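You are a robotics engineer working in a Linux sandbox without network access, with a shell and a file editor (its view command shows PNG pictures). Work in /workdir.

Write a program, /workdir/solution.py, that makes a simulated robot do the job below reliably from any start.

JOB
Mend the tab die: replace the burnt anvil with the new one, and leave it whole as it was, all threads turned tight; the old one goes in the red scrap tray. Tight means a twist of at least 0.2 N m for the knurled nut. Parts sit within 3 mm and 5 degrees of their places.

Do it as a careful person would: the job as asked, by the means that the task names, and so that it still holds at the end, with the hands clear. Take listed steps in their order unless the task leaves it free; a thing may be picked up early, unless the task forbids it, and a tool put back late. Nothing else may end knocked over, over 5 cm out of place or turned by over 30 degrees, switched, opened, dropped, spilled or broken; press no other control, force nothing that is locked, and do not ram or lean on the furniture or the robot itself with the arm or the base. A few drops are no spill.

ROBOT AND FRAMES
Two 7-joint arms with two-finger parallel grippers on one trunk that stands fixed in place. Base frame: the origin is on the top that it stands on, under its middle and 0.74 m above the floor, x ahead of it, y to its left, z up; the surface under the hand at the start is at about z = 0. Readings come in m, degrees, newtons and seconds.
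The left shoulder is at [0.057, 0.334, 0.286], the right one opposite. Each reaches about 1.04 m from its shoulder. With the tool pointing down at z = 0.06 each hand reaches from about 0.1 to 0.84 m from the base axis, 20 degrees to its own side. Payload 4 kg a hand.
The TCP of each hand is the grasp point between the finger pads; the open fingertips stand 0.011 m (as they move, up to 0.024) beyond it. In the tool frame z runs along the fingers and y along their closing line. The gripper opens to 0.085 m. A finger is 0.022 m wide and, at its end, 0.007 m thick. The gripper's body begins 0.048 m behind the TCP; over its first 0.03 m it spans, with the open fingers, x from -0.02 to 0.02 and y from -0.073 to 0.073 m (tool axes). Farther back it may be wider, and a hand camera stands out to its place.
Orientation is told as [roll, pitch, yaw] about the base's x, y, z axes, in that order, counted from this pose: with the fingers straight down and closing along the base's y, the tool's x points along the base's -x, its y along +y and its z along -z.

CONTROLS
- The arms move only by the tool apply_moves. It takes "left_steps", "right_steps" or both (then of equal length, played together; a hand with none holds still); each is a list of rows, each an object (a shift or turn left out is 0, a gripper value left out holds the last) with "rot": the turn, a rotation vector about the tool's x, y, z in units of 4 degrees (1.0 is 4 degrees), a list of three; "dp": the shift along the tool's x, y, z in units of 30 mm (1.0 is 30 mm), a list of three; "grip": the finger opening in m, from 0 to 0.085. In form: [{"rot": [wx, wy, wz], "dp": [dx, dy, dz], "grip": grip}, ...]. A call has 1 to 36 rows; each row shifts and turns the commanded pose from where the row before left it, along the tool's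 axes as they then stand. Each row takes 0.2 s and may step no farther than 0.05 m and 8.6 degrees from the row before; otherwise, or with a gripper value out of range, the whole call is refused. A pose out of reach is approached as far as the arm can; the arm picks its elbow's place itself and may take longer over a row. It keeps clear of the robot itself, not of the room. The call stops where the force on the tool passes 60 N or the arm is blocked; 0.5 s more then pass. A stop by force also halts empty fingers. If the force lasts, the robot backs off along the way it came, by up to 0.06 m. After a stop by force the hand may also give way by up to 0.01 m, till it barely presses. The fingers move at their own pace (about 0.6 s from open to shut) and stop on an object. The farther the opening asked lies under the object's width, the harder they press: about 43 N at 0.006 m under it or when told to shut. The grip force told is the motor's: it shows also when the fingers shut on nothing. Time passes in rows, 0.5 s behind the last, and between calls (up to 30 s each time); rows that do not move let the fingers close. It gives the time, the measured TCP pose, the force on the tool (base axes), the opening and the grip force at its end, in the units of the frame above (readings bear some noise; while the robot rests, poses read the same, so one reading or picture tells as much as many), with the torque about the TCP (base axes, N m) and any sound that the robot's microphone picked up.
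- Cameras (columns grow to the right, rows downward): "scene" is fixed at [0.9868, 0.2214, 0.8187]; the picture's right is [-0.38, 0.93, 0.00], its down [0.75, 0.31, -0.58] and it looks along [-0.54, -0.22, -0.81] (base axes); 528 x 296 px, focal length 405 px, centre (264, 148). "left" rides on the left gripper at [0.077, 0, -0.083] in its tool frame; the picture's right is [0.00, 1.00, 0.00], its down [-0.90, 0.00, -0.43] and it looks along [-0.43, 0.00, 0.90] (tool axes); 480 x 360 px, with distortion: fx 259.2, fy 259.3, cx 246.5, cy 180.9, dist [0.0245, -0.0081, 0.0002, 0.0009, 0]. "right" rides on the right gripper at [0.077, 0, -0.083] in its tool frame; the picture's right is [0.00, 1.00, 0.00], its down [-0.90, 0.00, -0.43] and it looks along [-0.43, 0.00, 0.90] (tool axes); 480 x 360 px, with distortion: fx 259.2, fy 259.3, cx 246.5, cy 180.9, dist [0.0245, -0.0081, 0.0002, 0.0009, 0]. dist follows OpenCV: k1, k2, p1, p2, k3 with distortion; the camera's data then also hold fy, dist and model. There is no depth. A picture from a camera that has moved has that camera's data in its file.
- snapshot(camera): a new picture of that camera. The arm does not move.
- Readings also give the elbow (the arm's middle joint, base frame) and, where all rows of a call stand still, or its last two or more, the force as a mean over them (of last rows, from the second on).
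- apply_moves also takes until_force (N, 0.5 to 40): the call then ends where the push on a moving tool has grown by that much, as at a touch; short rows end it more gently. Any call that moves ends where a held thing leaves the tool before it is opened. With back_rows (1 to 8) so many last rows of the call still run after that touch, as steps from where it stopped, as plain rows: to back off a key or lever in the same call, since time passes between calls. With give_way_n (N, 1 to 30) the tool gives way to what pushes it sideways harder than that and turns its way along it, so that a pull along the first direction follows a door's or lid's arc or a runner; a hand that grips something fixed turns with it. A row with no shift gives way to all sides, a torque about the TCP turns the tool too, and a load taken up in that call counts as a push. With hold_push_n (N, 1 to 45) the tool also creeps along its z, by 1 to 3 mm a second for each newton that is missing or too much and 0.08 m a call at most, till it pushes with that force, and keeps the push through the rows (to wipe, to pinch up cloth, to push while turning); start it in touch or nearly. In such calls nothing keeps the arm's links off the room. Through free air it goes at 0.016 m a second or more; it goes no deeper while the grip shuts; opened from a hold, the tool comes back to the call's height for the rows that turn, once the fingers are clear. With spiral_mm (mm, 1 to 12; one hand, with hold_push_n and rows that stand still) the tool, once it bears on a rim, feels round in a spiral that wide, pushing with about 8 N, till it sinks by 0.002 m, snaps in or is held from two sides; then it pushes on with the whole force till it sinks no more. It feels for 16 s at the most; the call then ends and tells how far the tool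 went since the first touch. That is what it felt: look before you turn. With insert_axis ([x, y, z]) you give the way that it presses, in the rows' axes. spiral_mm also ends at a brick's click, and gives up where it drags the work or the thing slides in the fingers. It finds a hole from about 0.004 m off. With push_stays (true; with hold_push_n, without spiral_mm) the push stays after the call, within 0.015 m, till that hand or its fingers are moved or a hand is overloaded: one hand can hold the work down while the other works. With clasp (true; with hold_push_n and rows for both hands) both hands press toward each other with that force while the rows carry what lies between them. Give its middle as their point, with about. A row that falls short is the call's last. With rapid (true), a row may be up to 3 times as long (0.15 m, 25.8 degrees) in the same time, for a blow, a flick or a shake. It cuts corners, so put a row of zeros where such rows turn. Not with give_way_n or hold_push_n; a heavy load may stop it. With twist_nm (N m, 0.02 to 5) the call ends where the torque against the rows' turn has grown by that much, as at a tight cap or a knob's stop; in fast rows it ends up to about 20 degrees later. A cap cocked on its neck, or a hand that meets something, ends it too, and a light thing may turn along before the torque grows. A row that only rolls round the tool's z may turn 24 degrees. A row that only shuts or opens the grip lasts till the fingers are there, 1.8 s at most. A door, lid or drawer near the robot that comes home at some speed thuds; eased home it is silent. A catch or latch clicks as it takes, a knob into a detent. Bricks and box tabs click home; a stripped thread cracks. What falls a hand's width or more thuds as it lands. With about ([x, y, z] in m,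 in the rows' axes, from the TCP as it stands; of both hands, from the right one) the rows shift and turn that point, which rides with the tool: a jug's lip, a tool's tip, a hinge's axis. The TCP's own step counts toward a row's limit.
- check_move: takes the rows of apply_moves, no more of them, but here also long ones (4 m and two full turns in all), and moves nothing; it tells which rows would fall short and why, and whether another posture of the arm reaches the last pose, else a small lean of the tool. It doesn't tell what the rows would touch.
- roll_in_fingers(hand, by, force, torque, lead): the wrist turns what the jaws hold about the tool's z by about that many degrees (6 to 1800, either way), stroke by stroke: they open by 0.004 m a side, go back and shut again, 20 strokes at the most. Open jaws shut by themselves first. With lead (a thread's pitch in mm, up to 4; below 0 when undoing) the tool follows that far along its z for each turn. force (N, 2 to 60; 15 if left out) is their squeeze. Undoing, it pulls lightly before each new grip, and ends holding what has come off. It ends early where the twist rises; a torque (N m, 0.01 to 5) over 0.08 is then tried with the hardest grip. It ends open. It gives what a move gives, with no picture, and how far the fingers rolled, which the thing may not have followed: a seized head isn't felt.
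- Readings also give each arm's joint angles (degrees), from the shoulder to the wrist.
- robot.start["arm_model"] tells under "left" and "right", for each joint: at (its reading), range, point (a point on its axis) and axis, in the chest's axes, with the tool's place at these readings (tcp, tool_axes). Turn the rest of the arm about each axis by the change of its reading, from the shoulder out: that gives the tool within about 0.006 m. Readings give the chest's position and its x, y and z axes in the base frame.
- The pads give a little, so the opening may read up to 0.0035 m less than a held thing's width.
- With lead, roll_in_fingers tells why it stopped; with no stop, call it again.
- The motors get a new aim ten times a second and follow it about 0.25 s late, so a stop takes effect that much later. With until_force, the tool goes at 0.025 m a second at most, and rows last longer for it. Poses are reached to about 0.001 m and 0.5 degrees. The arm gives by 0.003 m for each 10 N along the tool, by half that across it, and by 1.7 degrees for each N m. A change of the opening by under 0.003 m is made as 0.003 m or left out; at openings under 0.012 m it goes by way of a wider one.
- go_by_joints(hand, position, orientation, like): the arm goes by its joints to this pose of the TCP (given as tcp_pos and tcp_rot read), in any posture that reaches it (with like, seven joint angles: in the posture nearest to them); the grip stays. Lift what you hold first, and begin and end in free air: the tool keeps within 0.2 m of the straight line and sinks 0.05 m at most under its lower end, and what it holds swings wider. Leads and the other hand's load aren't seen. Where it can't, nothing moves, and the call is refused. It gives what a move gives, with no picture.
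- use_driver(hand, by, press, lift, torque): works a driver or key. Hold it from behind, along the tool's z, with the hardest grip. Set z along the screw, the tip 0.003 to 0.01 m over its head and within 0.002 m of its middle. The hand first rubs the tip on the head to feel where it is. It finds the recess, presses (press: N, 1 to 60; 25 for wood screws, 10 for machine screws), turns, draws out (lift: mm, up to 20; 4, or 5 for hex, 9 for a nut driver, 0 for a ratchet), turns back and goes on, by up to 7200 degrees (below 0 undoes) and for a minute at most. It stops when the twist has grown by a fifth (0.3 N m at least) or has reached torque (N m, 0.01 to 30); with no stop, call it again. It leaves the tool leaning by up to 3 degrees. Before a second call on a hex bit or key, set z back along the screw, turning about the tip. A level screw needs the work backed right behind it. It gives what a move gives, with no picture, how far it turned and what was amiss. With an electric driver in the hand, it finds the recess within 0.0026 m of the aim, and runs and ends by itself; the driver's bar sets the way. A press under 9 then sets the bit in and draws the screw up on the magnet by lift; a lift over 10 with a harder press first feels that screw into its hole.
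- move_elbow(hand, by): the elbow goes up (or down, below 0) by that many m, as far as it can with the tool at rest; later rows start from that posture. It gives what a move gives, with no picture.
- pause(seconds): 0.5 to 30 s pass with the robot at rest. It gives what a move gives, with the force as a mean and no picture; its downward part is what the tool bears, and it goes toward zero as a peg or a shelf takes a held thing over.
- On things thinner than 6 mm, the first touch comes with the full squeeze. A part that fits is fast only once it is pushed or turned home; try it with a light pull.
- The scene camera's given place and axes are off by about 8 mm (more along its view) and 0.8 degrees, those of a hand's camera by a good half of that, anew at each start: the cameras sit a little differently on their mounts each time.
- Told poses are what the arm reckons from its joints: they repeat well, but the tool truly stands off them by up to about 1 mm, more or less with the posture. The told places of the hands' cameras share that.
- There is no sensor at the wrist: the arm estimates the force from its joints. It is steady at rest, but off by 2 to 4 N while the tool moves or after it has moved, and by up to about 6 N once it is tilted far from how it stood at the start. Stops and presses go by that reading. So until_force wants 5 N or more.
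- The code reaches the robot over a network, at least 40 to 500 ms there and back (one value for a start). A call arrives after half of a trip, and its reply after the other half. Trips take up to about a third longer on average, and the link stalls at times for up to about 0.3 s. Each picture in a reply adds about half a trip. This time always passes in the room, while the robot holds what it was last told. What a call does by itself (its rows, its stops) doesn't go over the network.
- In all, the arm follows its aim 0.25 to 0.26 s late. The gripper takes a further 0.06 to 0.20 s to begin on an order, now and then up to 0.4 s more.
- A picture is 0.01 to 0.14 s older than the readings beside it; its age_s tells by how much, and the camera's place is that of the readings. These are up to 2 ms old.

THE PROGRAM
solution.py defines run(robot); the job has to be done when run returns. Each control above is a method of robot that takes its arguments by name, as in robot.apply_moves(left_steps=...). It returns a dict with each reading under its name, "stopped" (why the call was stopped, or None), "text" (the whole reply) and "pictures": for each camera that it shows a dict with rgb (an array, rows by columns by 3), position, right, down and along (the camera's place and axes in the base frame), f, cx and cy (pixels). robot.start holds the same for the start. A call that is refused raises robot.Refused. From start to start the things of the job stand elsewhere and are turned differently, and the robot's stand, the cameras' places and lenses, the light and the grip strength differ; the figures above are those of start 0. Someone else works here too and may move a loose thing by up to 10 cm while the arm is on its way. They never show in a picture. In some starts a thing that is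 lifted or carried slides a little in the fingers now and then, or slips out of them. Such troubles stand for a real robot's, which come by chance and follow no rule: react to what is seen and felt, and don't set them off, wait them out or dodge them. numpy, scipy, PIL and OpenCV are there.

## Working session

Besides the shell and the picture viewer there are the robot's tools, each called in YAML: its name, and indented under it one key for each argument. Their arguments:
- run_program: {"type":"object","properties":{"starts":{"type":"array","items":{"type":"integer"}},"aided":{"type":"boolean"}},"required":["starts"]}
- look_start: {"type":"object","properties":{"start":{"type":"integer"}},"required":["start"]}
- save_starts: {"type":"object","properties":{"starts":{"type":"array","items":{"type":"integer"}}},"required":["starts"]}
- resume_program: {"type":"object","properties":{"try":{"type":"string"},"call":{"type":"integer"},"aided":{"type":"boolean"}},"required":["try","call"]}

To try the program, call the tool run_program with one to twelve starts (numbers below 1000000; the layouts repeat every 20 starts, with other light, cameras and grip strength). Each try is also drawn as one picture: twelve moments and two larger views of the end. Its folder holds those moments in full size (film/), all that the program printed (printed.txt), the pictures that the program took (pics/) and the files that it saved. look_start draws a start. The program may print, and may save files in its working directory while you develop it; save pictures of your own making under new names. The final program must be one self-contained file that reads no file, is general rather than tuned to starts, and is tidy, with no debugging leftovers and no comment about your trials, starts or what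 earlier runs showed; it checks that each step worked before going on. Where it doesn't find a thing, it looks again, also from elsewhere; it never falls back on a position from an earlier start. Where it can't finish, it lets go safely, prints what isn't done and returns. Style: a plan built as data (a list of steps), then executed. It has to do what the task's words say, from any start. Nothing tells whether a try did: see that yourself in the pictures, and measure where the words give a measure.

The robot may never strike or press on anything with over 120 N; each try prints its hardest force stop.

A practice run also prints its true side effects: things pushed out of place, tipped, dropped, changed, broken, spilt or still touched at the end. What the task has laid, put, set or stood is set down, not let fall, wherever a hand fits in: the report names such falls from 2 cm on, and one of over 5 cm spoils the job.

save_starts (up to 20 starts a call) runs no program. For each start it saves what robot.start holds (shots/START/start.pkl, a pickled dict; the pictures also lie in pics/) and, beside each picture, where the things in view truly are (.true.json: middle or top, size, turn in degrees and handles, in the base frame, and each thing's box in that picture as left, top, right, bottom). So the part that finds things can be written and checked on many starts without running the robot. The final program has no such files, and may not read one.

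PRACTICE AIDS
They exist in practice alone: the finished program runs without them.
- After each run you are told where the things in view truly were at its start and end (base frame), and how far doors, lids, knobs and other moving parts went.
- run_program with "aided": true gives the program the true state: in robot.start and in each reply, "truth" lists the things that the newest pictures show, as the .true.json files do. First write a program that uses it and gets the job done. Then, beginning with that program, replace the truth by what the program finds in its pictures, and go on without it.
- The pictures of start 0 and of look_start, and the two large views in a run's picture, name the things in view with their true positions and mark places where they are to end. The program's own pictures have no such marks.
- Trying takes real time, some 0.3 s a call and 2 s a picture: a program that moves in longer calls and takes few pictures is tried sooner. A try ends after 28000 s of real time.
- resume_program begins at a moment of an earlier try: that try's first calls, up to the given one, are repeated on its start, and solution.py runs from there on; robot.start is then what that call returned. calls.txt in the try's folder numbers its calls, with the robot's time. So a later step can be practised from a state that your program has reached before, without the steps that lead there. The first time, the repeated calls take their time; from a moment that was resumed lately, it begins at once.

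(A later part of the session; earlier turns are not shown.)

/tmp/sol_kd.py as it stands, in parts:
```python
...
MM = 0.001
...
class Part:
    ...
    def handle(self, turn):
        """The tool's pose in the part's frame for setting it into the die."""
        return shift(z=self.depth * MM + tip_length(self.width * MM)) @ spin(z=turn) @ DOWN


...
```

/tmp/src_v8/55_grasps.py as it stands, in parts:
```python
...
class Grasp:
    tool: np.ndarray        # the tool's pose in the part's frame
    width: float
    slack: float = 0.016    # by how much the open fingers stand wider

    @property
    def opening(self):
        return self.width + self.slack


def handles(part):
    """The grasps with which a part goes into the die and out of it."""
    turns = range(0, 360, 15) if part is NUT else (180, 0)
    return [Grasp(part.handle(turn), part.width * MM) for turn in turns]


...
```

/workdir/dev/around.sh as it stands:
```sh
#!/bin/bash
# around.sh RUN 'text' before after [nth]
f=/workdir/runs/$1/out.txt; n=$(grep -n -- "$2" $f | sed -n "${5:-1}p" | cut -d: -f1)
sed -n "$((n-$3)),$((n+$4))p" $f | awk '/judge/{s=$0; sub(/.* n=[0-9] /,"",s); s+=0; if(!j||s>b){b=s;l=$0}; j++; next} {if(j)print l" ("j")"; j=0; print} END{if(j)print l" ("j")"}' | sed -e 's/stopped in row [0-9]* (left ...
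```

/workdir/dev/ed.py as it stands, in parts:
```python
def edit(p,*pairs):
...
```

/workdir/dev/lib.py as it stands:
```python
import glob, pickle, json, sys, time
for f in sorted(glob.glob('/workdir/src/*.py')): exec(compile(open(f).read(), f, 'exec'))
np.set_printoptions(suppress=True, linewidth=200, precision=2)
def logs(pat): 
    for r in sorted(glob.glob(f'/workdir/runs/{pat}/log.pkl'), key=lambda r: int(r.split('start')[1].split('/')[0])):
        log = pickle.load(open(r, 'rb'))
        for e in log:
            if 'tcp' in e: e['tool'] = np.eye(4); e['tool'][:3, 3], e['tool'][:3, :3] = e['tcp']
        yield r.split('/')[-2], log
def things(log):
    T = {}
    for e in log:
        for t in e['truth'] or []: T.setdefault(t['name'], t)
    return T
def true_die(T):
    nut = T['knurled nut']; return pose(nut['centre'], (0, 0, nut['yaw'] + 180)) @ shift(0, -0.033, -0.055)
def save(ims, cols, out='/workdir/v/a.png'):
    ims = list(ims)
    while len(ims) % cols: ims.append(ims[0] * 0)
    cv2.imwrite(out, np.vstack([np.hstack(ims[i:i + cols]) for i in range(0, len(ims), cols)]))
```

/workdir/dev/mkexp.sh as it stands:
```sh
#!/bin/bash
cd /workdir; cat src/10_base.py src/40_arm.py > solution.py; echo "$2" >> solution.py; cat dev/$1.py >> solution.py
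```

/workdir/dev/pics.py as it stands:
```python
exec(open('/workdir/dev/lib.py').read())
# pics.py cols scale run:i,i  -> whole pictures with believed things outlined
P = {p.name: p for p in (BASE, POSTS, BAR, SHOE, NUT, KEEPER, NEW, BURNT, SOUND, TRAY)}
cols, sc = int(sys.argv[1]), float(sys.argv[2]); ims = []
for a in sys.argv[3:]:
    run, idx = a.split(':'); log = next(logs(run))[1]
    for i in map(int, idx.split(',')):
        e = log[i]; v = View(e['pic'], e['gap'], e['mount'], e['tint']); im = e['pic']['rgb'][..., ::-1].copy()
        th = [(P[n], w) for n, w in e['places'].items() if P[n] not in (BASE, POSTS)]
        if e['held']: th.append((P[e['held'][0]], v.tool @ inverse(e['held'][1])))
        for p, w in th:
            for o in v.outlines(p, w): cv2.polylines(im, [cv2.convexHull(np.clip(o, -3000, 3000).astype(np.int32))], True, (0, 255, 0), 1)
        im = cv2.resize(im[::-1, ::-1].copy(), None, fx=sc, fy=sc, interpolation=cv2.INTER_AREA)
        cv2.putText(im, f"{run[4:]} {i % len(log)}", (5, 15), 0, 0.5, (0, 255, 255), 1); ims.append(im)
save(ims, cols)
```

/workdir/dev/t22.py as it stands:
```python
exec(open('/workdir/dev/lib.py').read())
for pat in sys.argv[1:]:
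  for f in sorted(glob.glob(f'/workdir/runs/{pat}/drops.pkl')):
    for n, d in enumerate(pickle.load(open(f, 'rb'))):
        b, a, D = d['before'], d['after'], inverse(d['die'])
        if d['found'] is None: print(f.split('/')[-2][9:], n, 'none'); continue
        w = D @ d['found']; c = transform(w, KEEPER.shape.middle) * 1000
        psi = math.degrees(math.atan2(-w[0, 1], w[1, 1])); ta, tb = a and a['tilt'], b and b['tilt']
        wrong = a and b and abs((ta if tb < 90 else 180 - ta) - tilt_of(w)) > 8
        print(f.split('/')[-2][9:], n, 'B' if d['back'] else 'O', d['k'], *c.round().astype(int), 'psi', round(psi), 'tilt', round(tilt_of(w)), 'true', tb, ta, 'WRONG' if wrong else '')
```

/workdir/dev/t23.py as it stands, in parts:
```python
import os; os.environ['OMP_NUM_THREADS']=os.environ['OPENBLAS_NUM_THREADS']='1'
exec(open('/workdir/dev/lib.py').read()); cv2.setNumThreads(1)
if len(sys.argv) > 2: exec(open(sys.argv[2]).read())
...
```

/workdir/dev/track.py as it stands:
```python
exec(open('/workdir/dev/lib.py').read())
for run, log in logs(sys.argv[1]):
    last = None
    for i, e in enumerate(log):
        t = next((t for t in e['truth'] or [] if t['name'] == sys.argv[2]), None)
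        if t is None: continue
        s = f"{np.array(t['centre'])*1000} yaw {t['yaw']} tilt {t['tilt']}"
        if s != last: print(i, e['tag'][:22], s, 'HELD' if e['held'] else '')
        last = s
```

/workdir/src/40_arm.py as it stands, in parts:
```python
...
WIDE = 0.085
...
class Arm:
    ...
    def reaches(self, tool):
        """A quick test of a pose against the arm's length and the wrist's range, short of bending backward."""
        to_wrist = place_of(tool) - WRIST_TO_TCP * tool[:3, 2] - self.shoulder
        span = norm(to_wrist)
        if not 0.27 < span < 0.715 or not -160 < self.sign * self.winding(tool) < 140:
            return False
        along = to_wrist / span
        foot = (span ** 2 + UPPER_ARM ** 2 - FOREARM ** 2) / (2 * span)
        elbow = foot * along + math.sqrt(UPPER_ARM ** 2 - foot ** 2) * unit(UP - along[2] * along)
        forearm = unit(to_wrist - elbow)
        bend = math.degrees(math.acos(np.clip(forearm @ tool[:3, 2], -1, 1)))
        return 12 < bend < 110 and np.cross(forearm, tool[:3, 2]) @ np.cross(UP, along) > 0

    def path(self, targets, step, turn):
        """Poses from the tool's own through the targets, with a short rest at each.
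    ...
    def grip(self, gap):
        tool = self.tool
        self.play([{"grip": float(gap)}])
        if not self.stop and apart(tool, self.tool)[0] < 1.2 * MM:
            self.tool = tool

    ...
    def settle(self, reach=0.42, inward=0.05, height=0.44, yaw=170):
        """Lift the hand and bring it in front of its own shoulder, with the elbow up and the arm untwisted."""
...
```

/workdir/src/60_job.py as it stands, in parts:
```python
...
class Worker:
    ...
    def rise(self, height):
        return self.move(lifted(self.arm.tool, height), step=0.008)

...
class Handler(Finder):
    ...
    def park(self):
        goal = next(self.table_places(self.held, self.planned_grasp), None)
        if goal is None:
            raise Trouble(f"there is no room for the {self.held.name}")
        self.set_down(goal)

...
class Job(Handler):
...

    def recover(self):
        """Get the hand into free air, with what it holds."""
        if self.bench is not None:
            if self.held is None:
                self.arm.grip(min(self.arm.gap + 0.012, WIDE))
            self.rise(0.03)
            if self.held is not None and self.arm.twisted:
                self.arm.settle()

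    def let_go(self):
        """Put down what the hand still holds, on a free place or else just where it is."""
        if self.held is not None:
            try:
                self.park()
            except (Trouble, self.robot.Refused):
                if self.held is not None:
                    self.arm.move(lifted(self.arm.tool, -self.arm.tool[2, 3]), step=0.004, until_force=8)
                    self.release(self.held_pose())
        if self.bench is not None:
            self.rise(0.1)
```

```bash
cd /workdir && W=200 dev/around.sh 046_start2403 'PRINT grab: the hand did not get there' 3 1 1 | grep -v judge; echo ---; W=200 dev/around.sh 046_start2403 'no longer free' 9 8 1 | grep -v judge; echo ---;  W=200 dev/around.sh 046_start2408 'PRINT grab: the hand did not get there' 4 1 1 | grep -v judge; echo ---; W=200 dev/around.sh 046_start2415 'no longer free' 9 1 1 | grep -v judge
```

```text
 #217 [559.3 163.6 26.1] [ -0.1 0.1 -89.9] F [-0.8 0. -1.8] 0.052 J 49 -23 46 -90 
 #218 [559.7 163.9 46.6] [ 0. 0. -89.9] F [-1.3 0.1 -1. ] 0.052 J 47 -22 48 -91 
 #219 [321.9 -82.8 88.5] [ 4. 58.3 -175.8] F [0.4 2.5 0.5] 0.052 J 52 73 46 -160 OOR: row 29 (row 29: the arm would meet the robot's body; short by 0.008 m and 3.0 degrees)
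PRINT grab: the hand did not get there
 #220 [322. -83.1 118.6] [ 4.1 58.3 -175.6] F [-0.1 2.7 1.1] 0.052 J 47 71 47 -155 
---
 #337 [668.8 157.4 87.9] [ 0. 18.1 89.5] F [ 0.5 -1.5 -1.7] 0.0685 J 74 55 73 51 
 #338 {'until_force': 10} [669. 157.3 36.1] [ 0. 18.1 89.5] F [-0.9 0.1 0.3] 0.0685 J 78 57 68 51 
 FEEL left 0.0
 #339 [668.9 157.5 36.1] [ 0. 18.1 89.9] F [ 0. -0.4 -0.4] 0.052 J 78 57 68 51 
 #340 [669. 157. 55.8] [ 0. 18.1 90. ] F [-0.1 0.4 -0.6] 0.052 J 76 57 70 50 
 #341 [393.6 197.6 90.4] [ -8.2 57.2 -99.6] F [-1.4 0.9 -0.8] 0.052 J 57 41 90 -162 
 #342 [385.1 198.6 47.5] [ 0.7 59.8 -89.2] F [-0.1 2.6 -2.3] 0.052 J 62 34 82 -164 
 #343 picture 88
 GRASP keeper plate slide [-0. 0. -1.4] [ 0. 0. -0.] err [ 0.4 -0.3 0.8] yaw 0.2 tilt 48.2/48
PRINT grab: the place for the keeper plate is no longer free
 #344 [384.9 198.6 78.4] [ 0.7 59.8 -89.2] F [-1.9 1.8 -2.2] 0.052 J 58 32 83 -160 
 #345 [517.7 107.3 314.6] [179.1 81.3 89.1] F [-0.3 1.9 -1.7] 0.052 J 93 2 118 -81 OOR: row 19 (row 19: joint 6 at its end (1 is at the shoulder); short by 0.014 m and 3.0 degrees)
PRINT grab: the hand did not get there
 #346 [517.8 107.5 344.9] [179. 81.3 89. ] F [ 0.7 2.8 -2.8] 0.052 J 91 4 117 -79 
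 #347 [522.6 103. 340. ] [-179.4 79.7 89.9] F [ 2.1 1. -3.1] 0.052 J 91 7 118 -80 OOR: row 1 (row 1: joint 6 at its end (1 is at the shoulder); short by 0.016 m and 3.0 degrees)
PRINT grab: the hand did not get there
 #348 [522.5 102.6 370.1] [-179.4 79.7 90. ] F [ 0.1 0.9 -3.2] 0.052 J 89 9 117 -78 
 #349 [527.8 98.6 361.2] [-179. 78.3 89.9] F [ 0.4 1.8 -2.5] 0.052 J 90 9 118 -78 OOR: row 1 (row 1: joint 6 at its end (1 is at the shoulder); short by 0.01 m and 1.0 degrees)
---
 FEEL left 0.0
 #333 [434.9 204.1 23.4] [ 0. -29.7 132.5] F [ 0.4 -1.4 9.5] 0.052 J 54 18 69 8 
 #334 [434.4 205.6 40.5] [ 0. -29.6 132.5] F [1.3 0.1 5. ] 0.052 J 52 18 70 9 
 #335 [295.1 -14. 77.3] [ -0.7 60.2 179.4] F [-0.7 -2.4 1.5] 0.052 J 52 81 53 -175 OOR: row 24 (row 24: the arm would meet the robot's body; short by 0.016 m and 0.0 degrees)
PRINT grab: the hand did not get there
 #336 [295. -14.3 107.6] [ -0.7 60.2 179.4] F [-1.7 -2. -1.3] 0.052 J 47 78 55 -170 
---
 #547 [601.3 128.5 50.4] [ 0. 35.9 -90.7] F [-0.8 -0.8 0.7] 0.0684 J 70 -2 80 -117 
 #548 {'until_force': 10} [600.8 128.1 35.2] [ 0. 35.9 -90.7] F [-0.2 -0.7 1.5] 0.0684 J 71 -3 79 -118 
 FEEL left 0.0
 #549 [600.9 127.9 36.2] [ -0.1 35.9 -90.7] F [-0.9 -1.3 3.8] 0.052 J 71 -3 80 -117 
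 #550 [601.3 128. 55.1] [ 0. 35.9 -90.7] F [-1.3 -0.9 -0.8] 0.052 J 69 -2 81 -117 
 #551 [449.8 56.7 67.8] [ 0.1 -53.8 -89.7] F [-0.5 2.7 -0.5] 0.052 J 53 -77 37 -19 
 #552 picture 144
 GRASP keeper plate slide [-0. 0. 1.4] [-0. 0. -0.] err [-0.1 -1.7 0.4] yaw 0.1 tilt 90.0/90
PRINT grab: the place for the keeper plate is no longer free
 #553 [449.7 56.6 97.4] [ 0.1 -53.8 -89.7] F [ 0.4 2.1 -2.4] 0.052 J 48 -74 39 -24 
```

```bash
cd /workdir && cat > /tmp/e.py <<'E'
import sys; sys.path.insert(0,'/workdir/dev')
from ed import edit
edit('src/40_arm.py',
('''"""A quick test of a pose against the arm's length and the wrist's range, short of bending backward."""''',
 '''"""A quick test of a pose: the wrist is ahead of the trunk, within its range, and not bent backward."""'''),
('''        if not 0.27 < span < 0.715 or not''','''        if to_wrist[0] < 0.1 or not 0.27 < span < 0.715 or not'''))
edit('src/55_grasps.py',
('''    slack: float = 0.016    # by how much the open fingers stand wider
''','''    slack: float = 0.016    # by how much the open fingers stand wider
    is_handle: bool = False
'''),
('Grasp(part.handle(turn), part.width * MM) for','Grasp(part.handle(turn), part.width * MM, is_handle=True) for'))
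edit('src/60_job.py',
(('    def recover(self):','    def let_go'),'''    def recover(self):
        """Get the hand into free air. It keeps a part only if it has it by a handle."""
        if self.bench is None:
            return
        if self.held is None:
            self.arm.grip(min(self.arm.gap + 0.012, WIDE))
        self.rise(0.03)
        if self.held is not None and self.arm.twisted:
            self.arm.settle()
        if self.held is not None and not self.grasp.is_handle:
            self.park()

'''))
E
python /tmp/e.py; awk 'length>120' src/*.py; ./build.sh hooks kd; (J=1 python dev/t23.py s2 > /tmp/c_s2.txt 2>&1 &) 
```

```text
1871 solution.py
```

run_program:
  starts: [2403,2502,2507,2511]
  aided: true

```text
start 2403: the program ran to its end; ended at 2861 s after 805 calls; force stops 0; side effects: none; picture: runs/047_start2403/film.png
truly, at the start (base frame, m): anvil middle [0.561, 0.075, 0.038], turned -180.0 degrees; new anvil middle [0.474, -0.117, 0.014], turned 171.0 degrees; keeper plate middle [0.55, 0.091, 0.044], turned -180.0 degrees; upper die shoe middle [0.55, 0.063, 0.073], turned -180.0 degrees; knurled nut middle [0.55, 0.108, 0.055], turned -180.0 degrees; stop bar middle [0.55, 0.057, 0.096], turned 180.0 degrees; burnt anvil middle [0.539, 0.075, 0.038], turned -180.0 degrees; red scrap tray top [0.765, 0.02, 0.004], turned -177.0 degrees; die leaflet middle [0.524, -0.276, 0.133], turned 174.0 degrees; anvil holder middle [0.4, -0.015, 0.005], turned 180.0 degrees
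truly, at the end (base frame, m): 
take off the stop bar: the stop bar slipped out of the fingers
grab: the place for the keeper plate is no longer free
grab: the place for the keeper plate is no longer free
grab: the keeper plate slipped out of the fingers
grab: the keeper plate slipped out of the fingers
grab: the hand finds no way to the keeper plate
grab: the place for the keeper plate is no longer free
seek: the keeper plate is nowhere to be seen
seek: the keeper plate is nowhere to be seen
seek: the keeper plate is nowhere to be seen
seek: the keeper plate is nowhere to be seen
seek: the keeper plate is nowhere to be seen
seek: the keeper plate is nowhere to be seen
seek: the keeper plate is nowhere to be seen
drops 7 tilt None
The die is mended.

start 2502: the program ran to its end; ended at 934 s after 259 calls; force stops 0; side effects: none; picture: runs/047_start2502/film.png
truly, at the start (base frame, m): anvil middle [0.45, 0.343, 0.038], turned -135.0 degrees; new anvil middle [0.48, 0.451, 0.014], turned -115.0 degrees; keeper plate middle [0.431, 0.347, 0.044], turned -135.0 degrees; upper die shoe middle [0.45, 0.327, 0.073], turned -135.0 degrees; knurled nut middle [0.419, 0.359, 0.055], turned -135.0 degrees; stop bar middle [0.455, 0.323, 0.096], turned -135.0 degrees; burnt anvil middle [0.434, 0.328, 0.038], turned -135.0 degrees; red scrap tray top [0.633, 0.449, 0.004], turned -132.0 degrees; anvil holder middle [0.4, 0.166, 0.005], turned -135.0 degrees; scrap tray middle [0.633, 0.449, 0.015], turned -132.0 degrees; die leaflet middle [0.691, 0.107, 0.133], turned -150.0 degrees
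truly, at the end (base frame, m): anvil middle [0.45, 0.344, 0.038], turned -135.0 degrees; new anvil middle [0.48, 0.451, 0.014], turned -115.0 degrees; keeper plate middle [0.374, 0.397, 0.019], turned -125.0 degrees; upper die shoe middle [0.383, 0.47, 0.013], turned -136.0 degrees; knurled nut middle [0.622, 0.276, 0.007], turned -114.0 degrees; stop bar middle [0.518, 0.245, 0.007], turned -135.0 degrees; burnt anvil middle [0.435, 0.328, 0.038], turned -135.0 degrees; red scrap tray top [0.633, 0.449, 0.004], turned -132.0 degrees; anvil holder middle [0.4, 0.166, 0.005], turned -135.0 degrees; scrap tray middle [0.633, 0.449, 0.015], turned -132.0 degrees; die leaflet middle [0.691, 0.107, 0.133], turned -150.0 degrees
grab: the keeper plate slipped out of the fingers
grab: the hand finds no way to the keeper plate
grab: the hand finds no way to the keeper plate
grab: the hand finds no way to the keeper plate
grab: the hand finds no way to the keeper plate
grab: the hand finds no way to the keeper plate
grab: the hand finds no way to the keeper plate
grab: the hand finds no way to the keeper plate
drops 3 tilt 153
The die is mended.

start 2507: the program ran to its end; ended at 1749 s after 593 calls; force stops 0; side effects: none; picture: runs/047_start2507/film.png
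truly, at the start (base frame, m): new anvil middle [0.537, 0.209, 0.014], turned -6.0 degrees; keeper plate middle [0.6, 0.091, 0.044], turned -180.0 degrees; upper die shoe middle [0.6, 0.063, 0.073], turned -180.0 degrees; knurled nut middle [0.6, 0.108, 0.055], turned -180.0 degrees; stop bar middle [0.6, 0.057, 0.096], turned 180.0 degrees; red scrap tray top [0.815, 0.02, 0.004], turned -177.0 degrees; die leaflet middle [0.641, -0.211, 0.133], turned -179.0 degrees; anvil holder middle [0.45, -0.015, 0.005], turned 180.0 degrees
truly, at the end (base frame, m): anvil middle [0.611, 0.075, 0.038], turned -180.0 degrees; new anvil middle [0.537, 0.209, 0.014], turned -6.0 degrees; keeper plate middle [0.391, 0.075, 0.004], turned -45.0 degrees; upper die shoe middle [0.661, 0.21, 0.013], turned -180.0 degrees; knurled nut middle [0.466, 0.15, 0.007], turned -178.0 degrees; stop bar middle [0.603, -0.048, 0.007], turned -178.0 degrees; burnt anvil middle [0.589, 0.075, 0.038], turned -180.0 degrees; red scrap tray top [0.815, 0.02, 0.004], turned -177.0 degrees; anvil holder middle [0.45, -0.015, 0.005], turned 180.0 degrees; die leaflet middle [0.641, -0.211, 0.133], turned -179.0 degrees; scrap tray middle [0.815, 0.02, 0.015], turned -177.0 degrees
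grab: the keeper plate slipped out of the fingers
grab: the keeper plate slipped out of the fingers
grab: the keeper plate slipped out of the fingers
drops 10 tilt 1
The die is mended.

start 2511: the program ran to its end; ended at 2320 s after 752 calls; force stops 0; side effects: none; picture: runs/047_start2511/film.png
truly, at the start (base frame, m): anvil middle [0.611, 0.075, 0.038], turned -180.0 degrees; new anvil middle [0.569, 0.234, 0.014], turned -105.0 degrees; keeper plate middle [0.6, 0.091, 0.044], turned -180.0 degrees; upper die shoe middle [0.6, 0.063, 0.073], turned -180.0 degrees; knurled nut middle [0.6, 0.108, 0.055], turned -180.0 degrees; stop bar middle [0.6, 0.057, 0.096], turned 180.0 degrees; burnt anvil middle [0.589, 0.075, 0.038], turned -180.0 degrees; red scrap tray top [0.815, 0.02, 0.004], turned -177.0 degrees; die leaflet middle [0.551, -0.233, 0.133], turned -163.0 degrees; anvil holder middle [0.45, -0.015, 0.005], turned 180.0 degrees
truly, at the end (base frame, m): anvil middle [0.611, 0.075, 0.038], turned -180.0 degrees; new anvil middle [0.569, 0.239, 0.014], turned -113.0 degrees; keeper plate middle [0.42, 0.074, 0.004], turned -45.0 degrees; upper die shoe middle [0.745, 0.163, 0.013], turned 177.0 degrees; knurled nut middle [0.48, 0.165, 0.007], turned -179.0 degrees; stop bar middle [0.598, -0.058, 0.007], turned -170.0 degrees; burnt anvil middle [0.59, 0.075, 0.038], turned -180.0 degrees; red scrap tray top [0.815, 0.02, 0.004], turned -177.0 degrees; anvil holder middle [0.45, -0.015, 0.005], turned 180.0 degrees; die leaflet middle [0.551, -0.233, 0.133], turned -163.0 degrees; scrap tray middle [0.815, 0.02, 0.015], turned -177.0 degrees
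grab: the keeper plate slipped out of the fingers
grab: the keeper plate slipped out of the fingers
grab: the keeper plate slipped out of the fingers
drops 10 tilt 0
The die is mended.
```

```bash
cd /workdir && python dev/t22.py '047_*' | awk '{n++; if($10>90) f++} /WRONG|none/{print} END{print n, "drops", f, "flips"}'; for f in runs/047*/out.txt; do grep -o 'J -\?[0-9]* -\?[0-9]* -\?[0-9]* -\?[0-9]*' $f | awk -v f=$(basename $(dirname $f)) '{t=($2<-15||$3>100||$3<-100||$4<0); if(t&&!p) n++; p=t} END{printf "%s:twisted %d ", f, n}'; grep -c "NO DROP" $f; done; cat /tmp/c_s2.txt
```

```text
2403 6 none
30 drops 29 flips
047_start2403:twisted 0 0
047_start2502:twisted 0 0
047_start2507:twisted 0 0
047_start2511:twisted 0 0
keeper plate 0 ok 6/6 regrasps 2.0 twisted 0 carry 0.24 lean 31/59 cpu 12
keeper plate 1 ok 6/6 regrasps 1.0 twisted 0 carry 0.28 lean 21/49 cpu 15
keeper plate 2 ok 6/6 regrasps 0.3 twisted 0 carry 0.30 lean 33/33 cpu 7
upper shoe   0 ok 6/6 regrasps 1.3 twisted 0 carry 0.18 lean 31/54 cpu 31
upper shoe   1 ok 6/6 regrasps 1.3 twisted 0 carry 0.13 lean 32/59 cpu 28
upper shoe   2 ok 6/6 regrasps 2.0 twisted 0 carry 0.11 lean 35/55 cpu 34
stop bar     0 ok 6/6 regrasps 1.0 twisted 0 carry 0.18 lean 18/45 cpu 6
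stop bar     1 ok 6/6 regrasps 2.0 twisted 0 carry 0.20 lean 30/60 cpu 19
stop bar     2 ok 6/6 regrasps 0.0 twisted 0 carry 0.00 lean 0/0 cpu 0
knurled nut  0 ok 3/6 regrasps 4.0 twisted 0 carry 0.22 lean 21/24 cpu 47
knurled nut  1 ok 6/6 regrasps 2.0 twisted 0 carry 0.19 lean 23/45 cpu 33
new anvil    0 ok 6/6 regrasps 2.2 twisted 0 carry 0.21 lean 19/36 cpu 15
new anvil    1 ok 6/6 regrasps 1.7 twisted 0 carry 0.21 lean 19/35 cpu 8
```

```bash
cd /workdir && f=runs/047_start2403/out.txt; grep -B3 'no longer free' $f | grep picture | tr '\n' ' '; grep -n -A8 'STEP seek' $f | tail -9 | grep picture | tr '\n' ' '; python dev/track.py 047_start2403 'keeper plate' | tail -3; python dev/track.py 047_start2502 'keeper plate' | tail -3; grep picture runs/047_start2502/out.txt | tail -1
```

```text
  #142 picture 36   #148 picture 38 739-  #431 picture 114 741-  #433 picture 115 743-  #435 picture 116 108 grab [700. 150.  49.] yaw -180.0 tilt 49 HELD
109 grab [702. 137.   4.] yaw -180.0 tilt 0 
113 grab [550.  90.  64.] yaw 180.0 tilt 0 HELD
52 grab [545. 546.   4.] yaw 90.0 tilt 0 
56 grab [371. 407.  49.] yaw -135.0 tilt 1 HELD
57 seek [374. 397.  19.] yaw -125.0 tilt 153 
  #259 picture 69
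```

```bash
cd /workdir && python dev/pics.py 4 0.8 047_start2403:36,38,114,115,116 047_start2502:57,58,59; W=120 dev/around.sh 047_start2403 '#431 picture 114' 0 16 | grep -E "judge|picture"
```

```text
 #431 picture 114
 #433 picture 115
 #435 picture 116
 judge keeper plate xyzXYZ n=3 0.59 moved 4.3 8.6 (10)
 #437 picture 117
```

View /workdir/v/a.png

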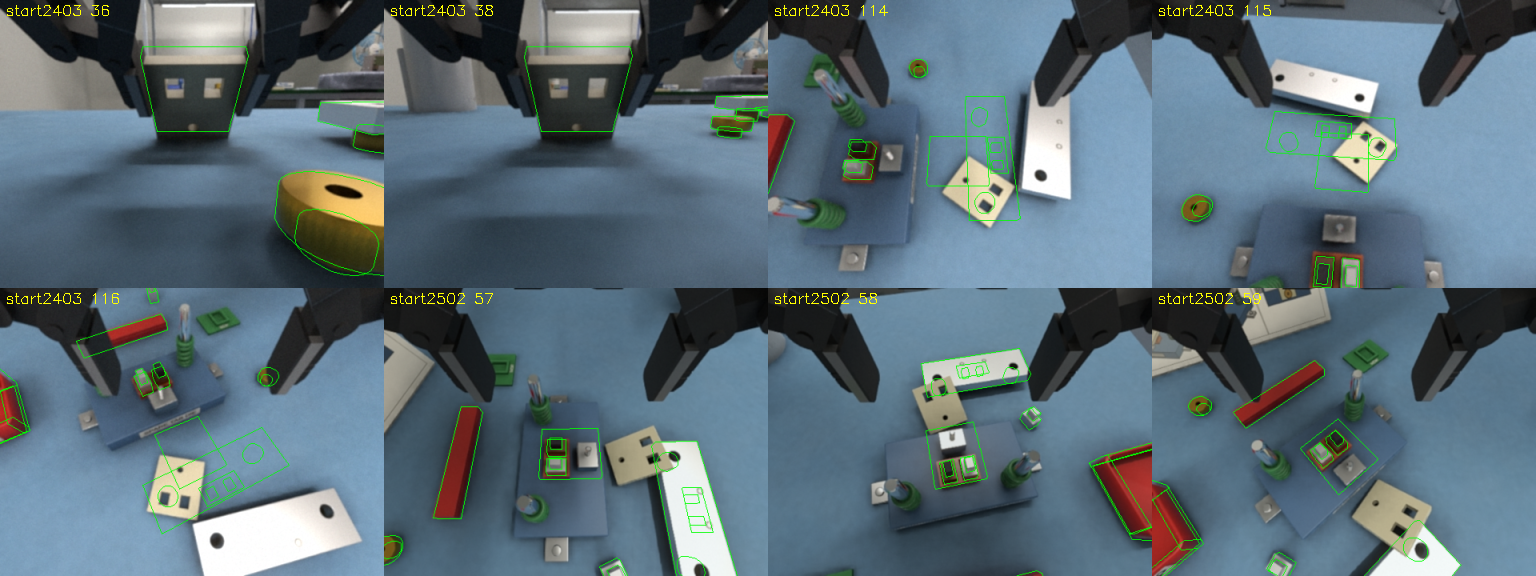

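```bash
cd /workdir && cp -r src /tmp/src_v9 && wc -l src/*.py && cat src/10_base.py src/20_shapes.py
```

```text
   97 src/10_base.py
  191 src/20_shapes.py
  469 src/30_vision.py
  164 src/40_arm.py
  116 src/50_bench.py
   76 src/55_grasps.py
  608 src/60_job.py
   49 src/70_plan.py
 1770 total
"""Mend the tab die: take it apart, swap the burnt anvil for the new one, and rebuild it.

One hand does the work. Its camera finds each part by matching the part's shape to the
pictures, and each step is checked by sight or feel. The list of steps is PLAN, at the end.
"""

import collections
import contextlib
import dataclasses
import functools
import itertools
import math

import cv2
import numpy as np
from scipy.optimize import least_squares
from scipy.spatial.transform import Rotation

MM = 0.001
UP = np.array([0.0, 0.0, 1.0])


class Trouble(Exception):
    """A step cannot be completed."""


class OutOfReach(Trouble):
    """The hand cannot get to a pose."""


# ---------------------------------------------------------------------------
# Poses: 4x4 matrices, lengths in metres, angles in degrees
# ---------------------------------------------------------------------------

def pose(xyz=(0, 0, 0), turn=(0, 0, 0)):
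    """A pose from a position and a rotation vector."""
    matrix = np.eye(4)
    matrix[:3, :3] = cv2.Rodrigues(np.radians(np.asarray(turn, float)))[0]
    matrix[:3, 3] = xyz
    return matrix


def shift(x=0.0, y=0.0, z=0.0):
    return pose((x, y, z))


def spin(x=0.0, y=0.0, z=0.0):
    return pose(turn=(x, y, z))


def inverse(matrix):
    result = np.eye(4)
    result[:3, :3] = matrix[:3, :3].T
    result[:3, 3] = -matrix[:3, :3].T @ matrix[:3, 3]
    return result


def transform(matrix, points):
    return np.asarray(points, float) @ matrix[:3, :3].T + matrix[:3, 3]


def place_of(matrix):
    return matrix[:3, 3].copy()


def turn_of(matrix):
    return Rotation.from_matrix(matrix[:3, :3]).as_rotvec(degrees=True)


def yaw_of(matrix):
    return math.degrees(math.atan2(matrix[1, 0], matrix[0, 0]))


def tilt_of(matrix):
    return math.degrees(math.acos(np.clip(matrix[2, 2], -1, 1)))


def norm(vector):
    return float(np.linalg.norm(vector))


def unit(vectors):
    return vectors / np.maximum(np.linalg.norm(vectors, axis=-1, keepdims=True), 1e-12)


def wrap(angle):
    return (angle + 180) % 360 - 180


def apart(a, b):
    """Distance and angle between two poses."""
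    return norm(a[:3, 3] - b[:3, 3]), norm(turn_of(inverse(a) @ b))


DOWN = spin(y=180)
UPRIGHT, UPSIDE_DOWN = (spin(),), (spin(x=180),)
ON_END, ON_SIDE = (spin(y=90), spin(y=-90)), (spin(x=90), spin(x=-90))


# ---------------------------------------------------------------------------
# Shapes of the die, its parts and the hand (sizes in mm)
# ---------------------------------------------------------------------------

class Shape:
    """Boxes (x0, x1, y0, y1, z0, z1) and upright rods (x, y, radius, z0, z1).

    Slots (x0, x1, y0, y1, z) and rings (x, y, radius, z) are outlines on a top face or, at
    height 0, on the underside. The first box or rod is the body. Rough rods only take up
    room: their edges are not looked for.
    """

    def __init__(self, boxes=(), rods=(), slots=(), rings=(), rough_rods=()):
        self.boxes = np.reshape(boxes, (-1, 3, 2)) * MM
        self.rods = np.reshape([*rods, *rough_rods], (-1, 5)) * MM
        self.solids = [np.array(list(itertools.product(*box))) for box in self.boxes]
        self.solids += [np.vstack([[x, y, z] + r * circle(24) for z in (z0, z1)])
                        for x, y, r, z0, z1 in self.rods]
        self.corners = np.vstack(self.solids)
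        self.middle = self.solids[0].mean(0)

        edges = [np.zeros((0, 12))]
        for box in self.boxes:
            edges += box_edges(box)
        for rod in self.rods[:len(rods)]:
            edges += rod_edges(*rod)
        for x0, x1, y0, y1, z in np.reshape(slots, (-1, 5)) * MM:
            corners = np.array([[x0, y0, z], [x1, y0, z], [x1, y1, z], [x0, y1, z]])
            face = UP if z else -UP
            edges += [line_edge(a, b, face, face) for a, b in zip(corners, np.roll(corners, 1, 0))]
        for x, y, r, z in np.reshape(rings, (-1, 4)) * MM:
            edges.append(round_edge([x, y, z], r, UP if z else -UP, flat=True))
        self.points, self.tangents, self.face_a, self.face_b = np.hsplit(np.vstack(edges), 4)
        bend = (self.face_a * self.face_b).sum(1)
        self.smooth = (bend > 0.5) & (bend < 0.999)

    def hides(self, points, eye, grow=-0.3 * MM):
        """Which of the points the shape hides from the eye (all in its own frame)."""
        ray = eye - points
        ray[np.abs(ray) < 1e-9] = 1e-9
        hidden = np.zeros(len(points), bool)
        for box in self.boxes:
            ends = np.stack([(box[:, 0] - grow - points) / ray, (box[:, 1] + grow - points) / ray])
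            hidden |= np.maximum(ends.min(0).max(1), 0) < np.minimum(ends.max(0).min(1), 1)
        for x, y, r, z0, z1 in self.rods:
            offset, flat = points[:, :2] - [x, y], ray[:, :2]
            a, b = (flat * flat).sum(1), (offset * flat).sum(1)
            root = np.sqrt(np.maximum(b * b - a * ((offset * offset).sum(1) - (r + grow) ** 2), 0))
            ends = (np.array([[z0 - grow], [z1 + grow]]) - points[:, 2]) / ray[:, 2]
            enter = np.maximum((-b - root) / a, ends.min(0))
            leave = np.minimum((-b + root) / a, ends.max(0))
            hidden |= np.maximum(enter, 0) < np.minimum(leave, 1)
        return hidden

    @functools.lru_cache(maxsize=None)
    def skin(self, spacing=4 * MM):
        """Points spread over the surface."""
        def steps(low, high):
            return np.linspace(low, high, 2 + int((high - low) / spacing))

        points = []
        for box in self.boxes:
            grid = np.stack(np.meshgrid(*(steps(*span) for span in box)), -1).reshape(-1, 3)
            points.append(grid[((grid == box[:, 0]) | (grid == box[:, 1])).any(1)])
        for x, y, radius, z0, z1 in self.rods:
            hoops = [(radius, z) for z in steps(z0, z1)] + list(itertools.product(steps(0, radius)[:-1], (z0, z1)))
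            points += [[x, y, z] + r * circle(1 + int(2 * math.pi * r / spacing)) for r, z in hoops]
        return np.vstack(points)


def circle(count):
    angles = np.linspace(0, 2 * math.pi, count, endpoint=False)
    return np.stack([np.cos(angles), np.sin(angles), 0 * angles], 1)


def line_edge(a, b, face_a, face_b):
    """Samples of a straight edge: point, tangent and the normals of its two faces."""
    tangent = unit(b - a)
    count = int(np.clip(norm(b - a) / (1.5 * MM), 4, 40))
    points = np.linspace(a + tangent * MM, b - tangent * MM, count)
    return np.hstack([points, np.tile(np.r_[tangent, face_a, face_b], (count, 1))])


def round_edge(middle, radius, face, flat=False):
    out = circle(max(16, int(4 * radius / MM)))
    face = np.broadcast_to(face, out.shape)
    return np.hstack([middle + radius * out, np.cross(UP, out), face, face if flat else out])


def rod_edges(x, y, radius, z0, z1):
    """The two rims, and smooth edges along the rod, which show only where they are its outline."""
    facets = circle(24)
    edges = [round_edge([x, y, z0], radius, -UP), round_edge([x, y, z1], radius, UP)]
    for a, b in zip(facets, np.roll(facets, 1, 0)):
        foot = [x, y, 0] + radius * unit(a + b)
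        edges.append(line_edge(foot + z0 * UP, foot + z1 * UP, a, b))
    return edges


def box_edges(box):
    axes, edges = np.eye(3), []
    for along, i, j in ((0, 1, 2), (1, 2, 0), (2, 0, 1)):
        for side_i, side_j in itertools.product((0, 1), repeat=2):
            foot = axes[i] * box[i, side_i] + axes[j] * box[j, side_j]
            a, b = foot + np.outer(box[along], axes[along])
            edges.append(line_edge(a, b, axes[i] * (2 * side_i - 1), axes[j] * (2 * side_j - 1)))
    return edges


def tip_length(gap):
    """How far the fingertips stand beyond the TCP."""
    return 0.024 - 0.013 * ((gap - 0.01) / 0.075) ** 2


@functools.lru_cache(maxsize=None)
def finger_shape(gap_mm):
    half, tip = gap_mm / 2, tip_length(gap_mm * MM) / MM
    links = [(11, half, half + 7, tip - 38, tip),
             (11.5, half + 7, half + 13, tip - 45, tip - 6),
             (19, half + 1, half + 22, tip - 60, tip - 39),
             (20, half / 2, min(half + 45, 74), tip - 75, tip - 52),
             (20, 0, 74, -95, -55)]
    return Shape([(-x, x, *sorted((side * y0, side * y1)), z0, z1)
                  for x, y0, y1, z0, z1 in links for side in (1, -1)])


WRIST = Shape([(-40, 40, -45, 45, -140, -75), (40, 100, -48, 48, -125, -72), (-48, 48, -48, 48, -350, -140)])


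def hand_points(gap):
    """Points on the fingers, the camera and the wrist, in the tool's frame."""
    return np.vstack([finger_shape(round(gap / MM)).skin(), WRIST.skin(10 * MM)])


@dataclasses.dataclass(eq=False)
class Part:
    name: str
    shape: Shape
    colour: str = "grey"
    seat: tuple = (0, 0, 0)     # where its origin sits in the die's frame
    width: float = 0            # between the fingers, which close along its y
    depth: float = 0            # the fingertips' height over its origin
    repeat: int = 360           # it looks the same after this turn about its z
    turns: tuple = (0,)         # the turns about its z with which it may sit in its seat
    stances: tuple = UPRIGHT    # how it is likely to lie on the table
    tipping: float = 0          # let go at this tilt about its x, it tips upright

    def handle(self, turn):
        """The tool's pose in the part's frame for setting it into the die."""
        return shift(z=self.depth * MM + tip_length(self.width * MM)) @ spin(z=turn) @ DOWN


def anvil(name, colour):
    return Part(name, Shape([(-7, 7, -10, 10, 0, 16), (-4, 4, -6, 6, 16, 27.5)]), colour, width=12, depth=17.5,
                repeat=180, turns=(0, 180), stances=UPRIGHT + ON_END[:1] + ON_SIDE[:1] + UPSIDE_DOWN)


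BASE = Part("die base", Shape([(-78, 78, -42, 51, 0, 20.5), (-22, 22, -14, 14, 20.5, 32)]), "blue")
POSTS = Part("stud, pillars and clamps", Shape(
    boxes=[(-14, 14, 23.5, 44, 20.5, 39.5), (78, 100, -12, 12, 0, 5), (-100, -78, -12, 12, 0, 5)],
    rough_rods=[(x, -18, r, 20, top) for x in (-54, 54) for r, top in ((12, 61), (6, 98.5))]
    + [(0, 33, 3, 40, 57)]))
BAR = Part("stop bar", Shape([(-68, 68, -11, 11, 0, 14)]),
           "red", seat=(0, -18, 89), width=22, depth=2, repeat=180, stances=UPRIGHT + ON_SIDE[:1], tipping=48)
SOCKETS = Part("sockets in the bar's underside", Shape(rods=[(x, 0, 6.2, 0, 0.1) for x in (-54, 54)]))
SHOE = Part("upper shoe", Shape(
    boxes=[(-72, 72, -24, 24, 12.5, 26), (-22, 22, 2, 22, 10, 12.5)]
    + [(x - 4.3, x + 4.3, 6, 18, 2, 10) for x in (-11, 11)],
    rods=[(x, -6, 10, 0, 13) for x in (-54, 54)],
    rings=[(x, -6, 6.3, 26) for x in (-54, 54)]),
    "grey", seat=(0, -12, 60), width=48, depth=13.5, tipping=33,
    stances=UPRIGHT + (spin(x=57.5),) + ON_SIDE + ON_END + UPSIDE_DOWN)
NUT = Part("knurled nut", Shape(
    rods=[(0, 0, 12.7, 5.6, 14), (0, 0, 7.5, 0, 5.6)], rings=[(0, 0, 3.1, z) for z in (0, 14)]),
    "gold", seat=(0, 33, 48), width=26, depth=3, repeat=5, turns=tuple(range(0, 360, 5)),
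    stances=UPRIGHT + ON_END[:1] + UPSIDE_DOWN)
KEEPER = Part("keeper plate", Shape(
    boxes=[(-26, 26, -30.5, 30.5, 0, 8)],
    slots=[(x - 4.7, x + 4.7, -22.2, -8.8, z) for x in (-11, 11) for z in (0, 8)],
    rings=[(0, 17.5, 3.4, z) for z in (0, 8)]),
    "beige", seat=(0, 15.5, 40), width=61, depth=2, tipping=48)
NEW, SOUND, BURNT = anvil("new anvil", "grey"), anvil("sound anvil", "grey"), anvil("burnt anvil", "scorched")
POCKETS = ((-11, 0, 24), (11, 0, 24))
TRAY = Part("scrap tray", Shape(
    [(-50, 50, -38, 38, 0, 4)]
    + [(*sorted((side * 49, side * 55)), -42, 42, 4, 30) for side in (1, -1)]
    + [(-55, 55, *sorted((side * 37, side * 42)), 4, 30) for side in (1, -1)]),
    "red", repeat=180)
TRAY_INSIDE = Part("inside of the tray", Shape([(-47, 47, -35, 35, 4, 24)]))
```

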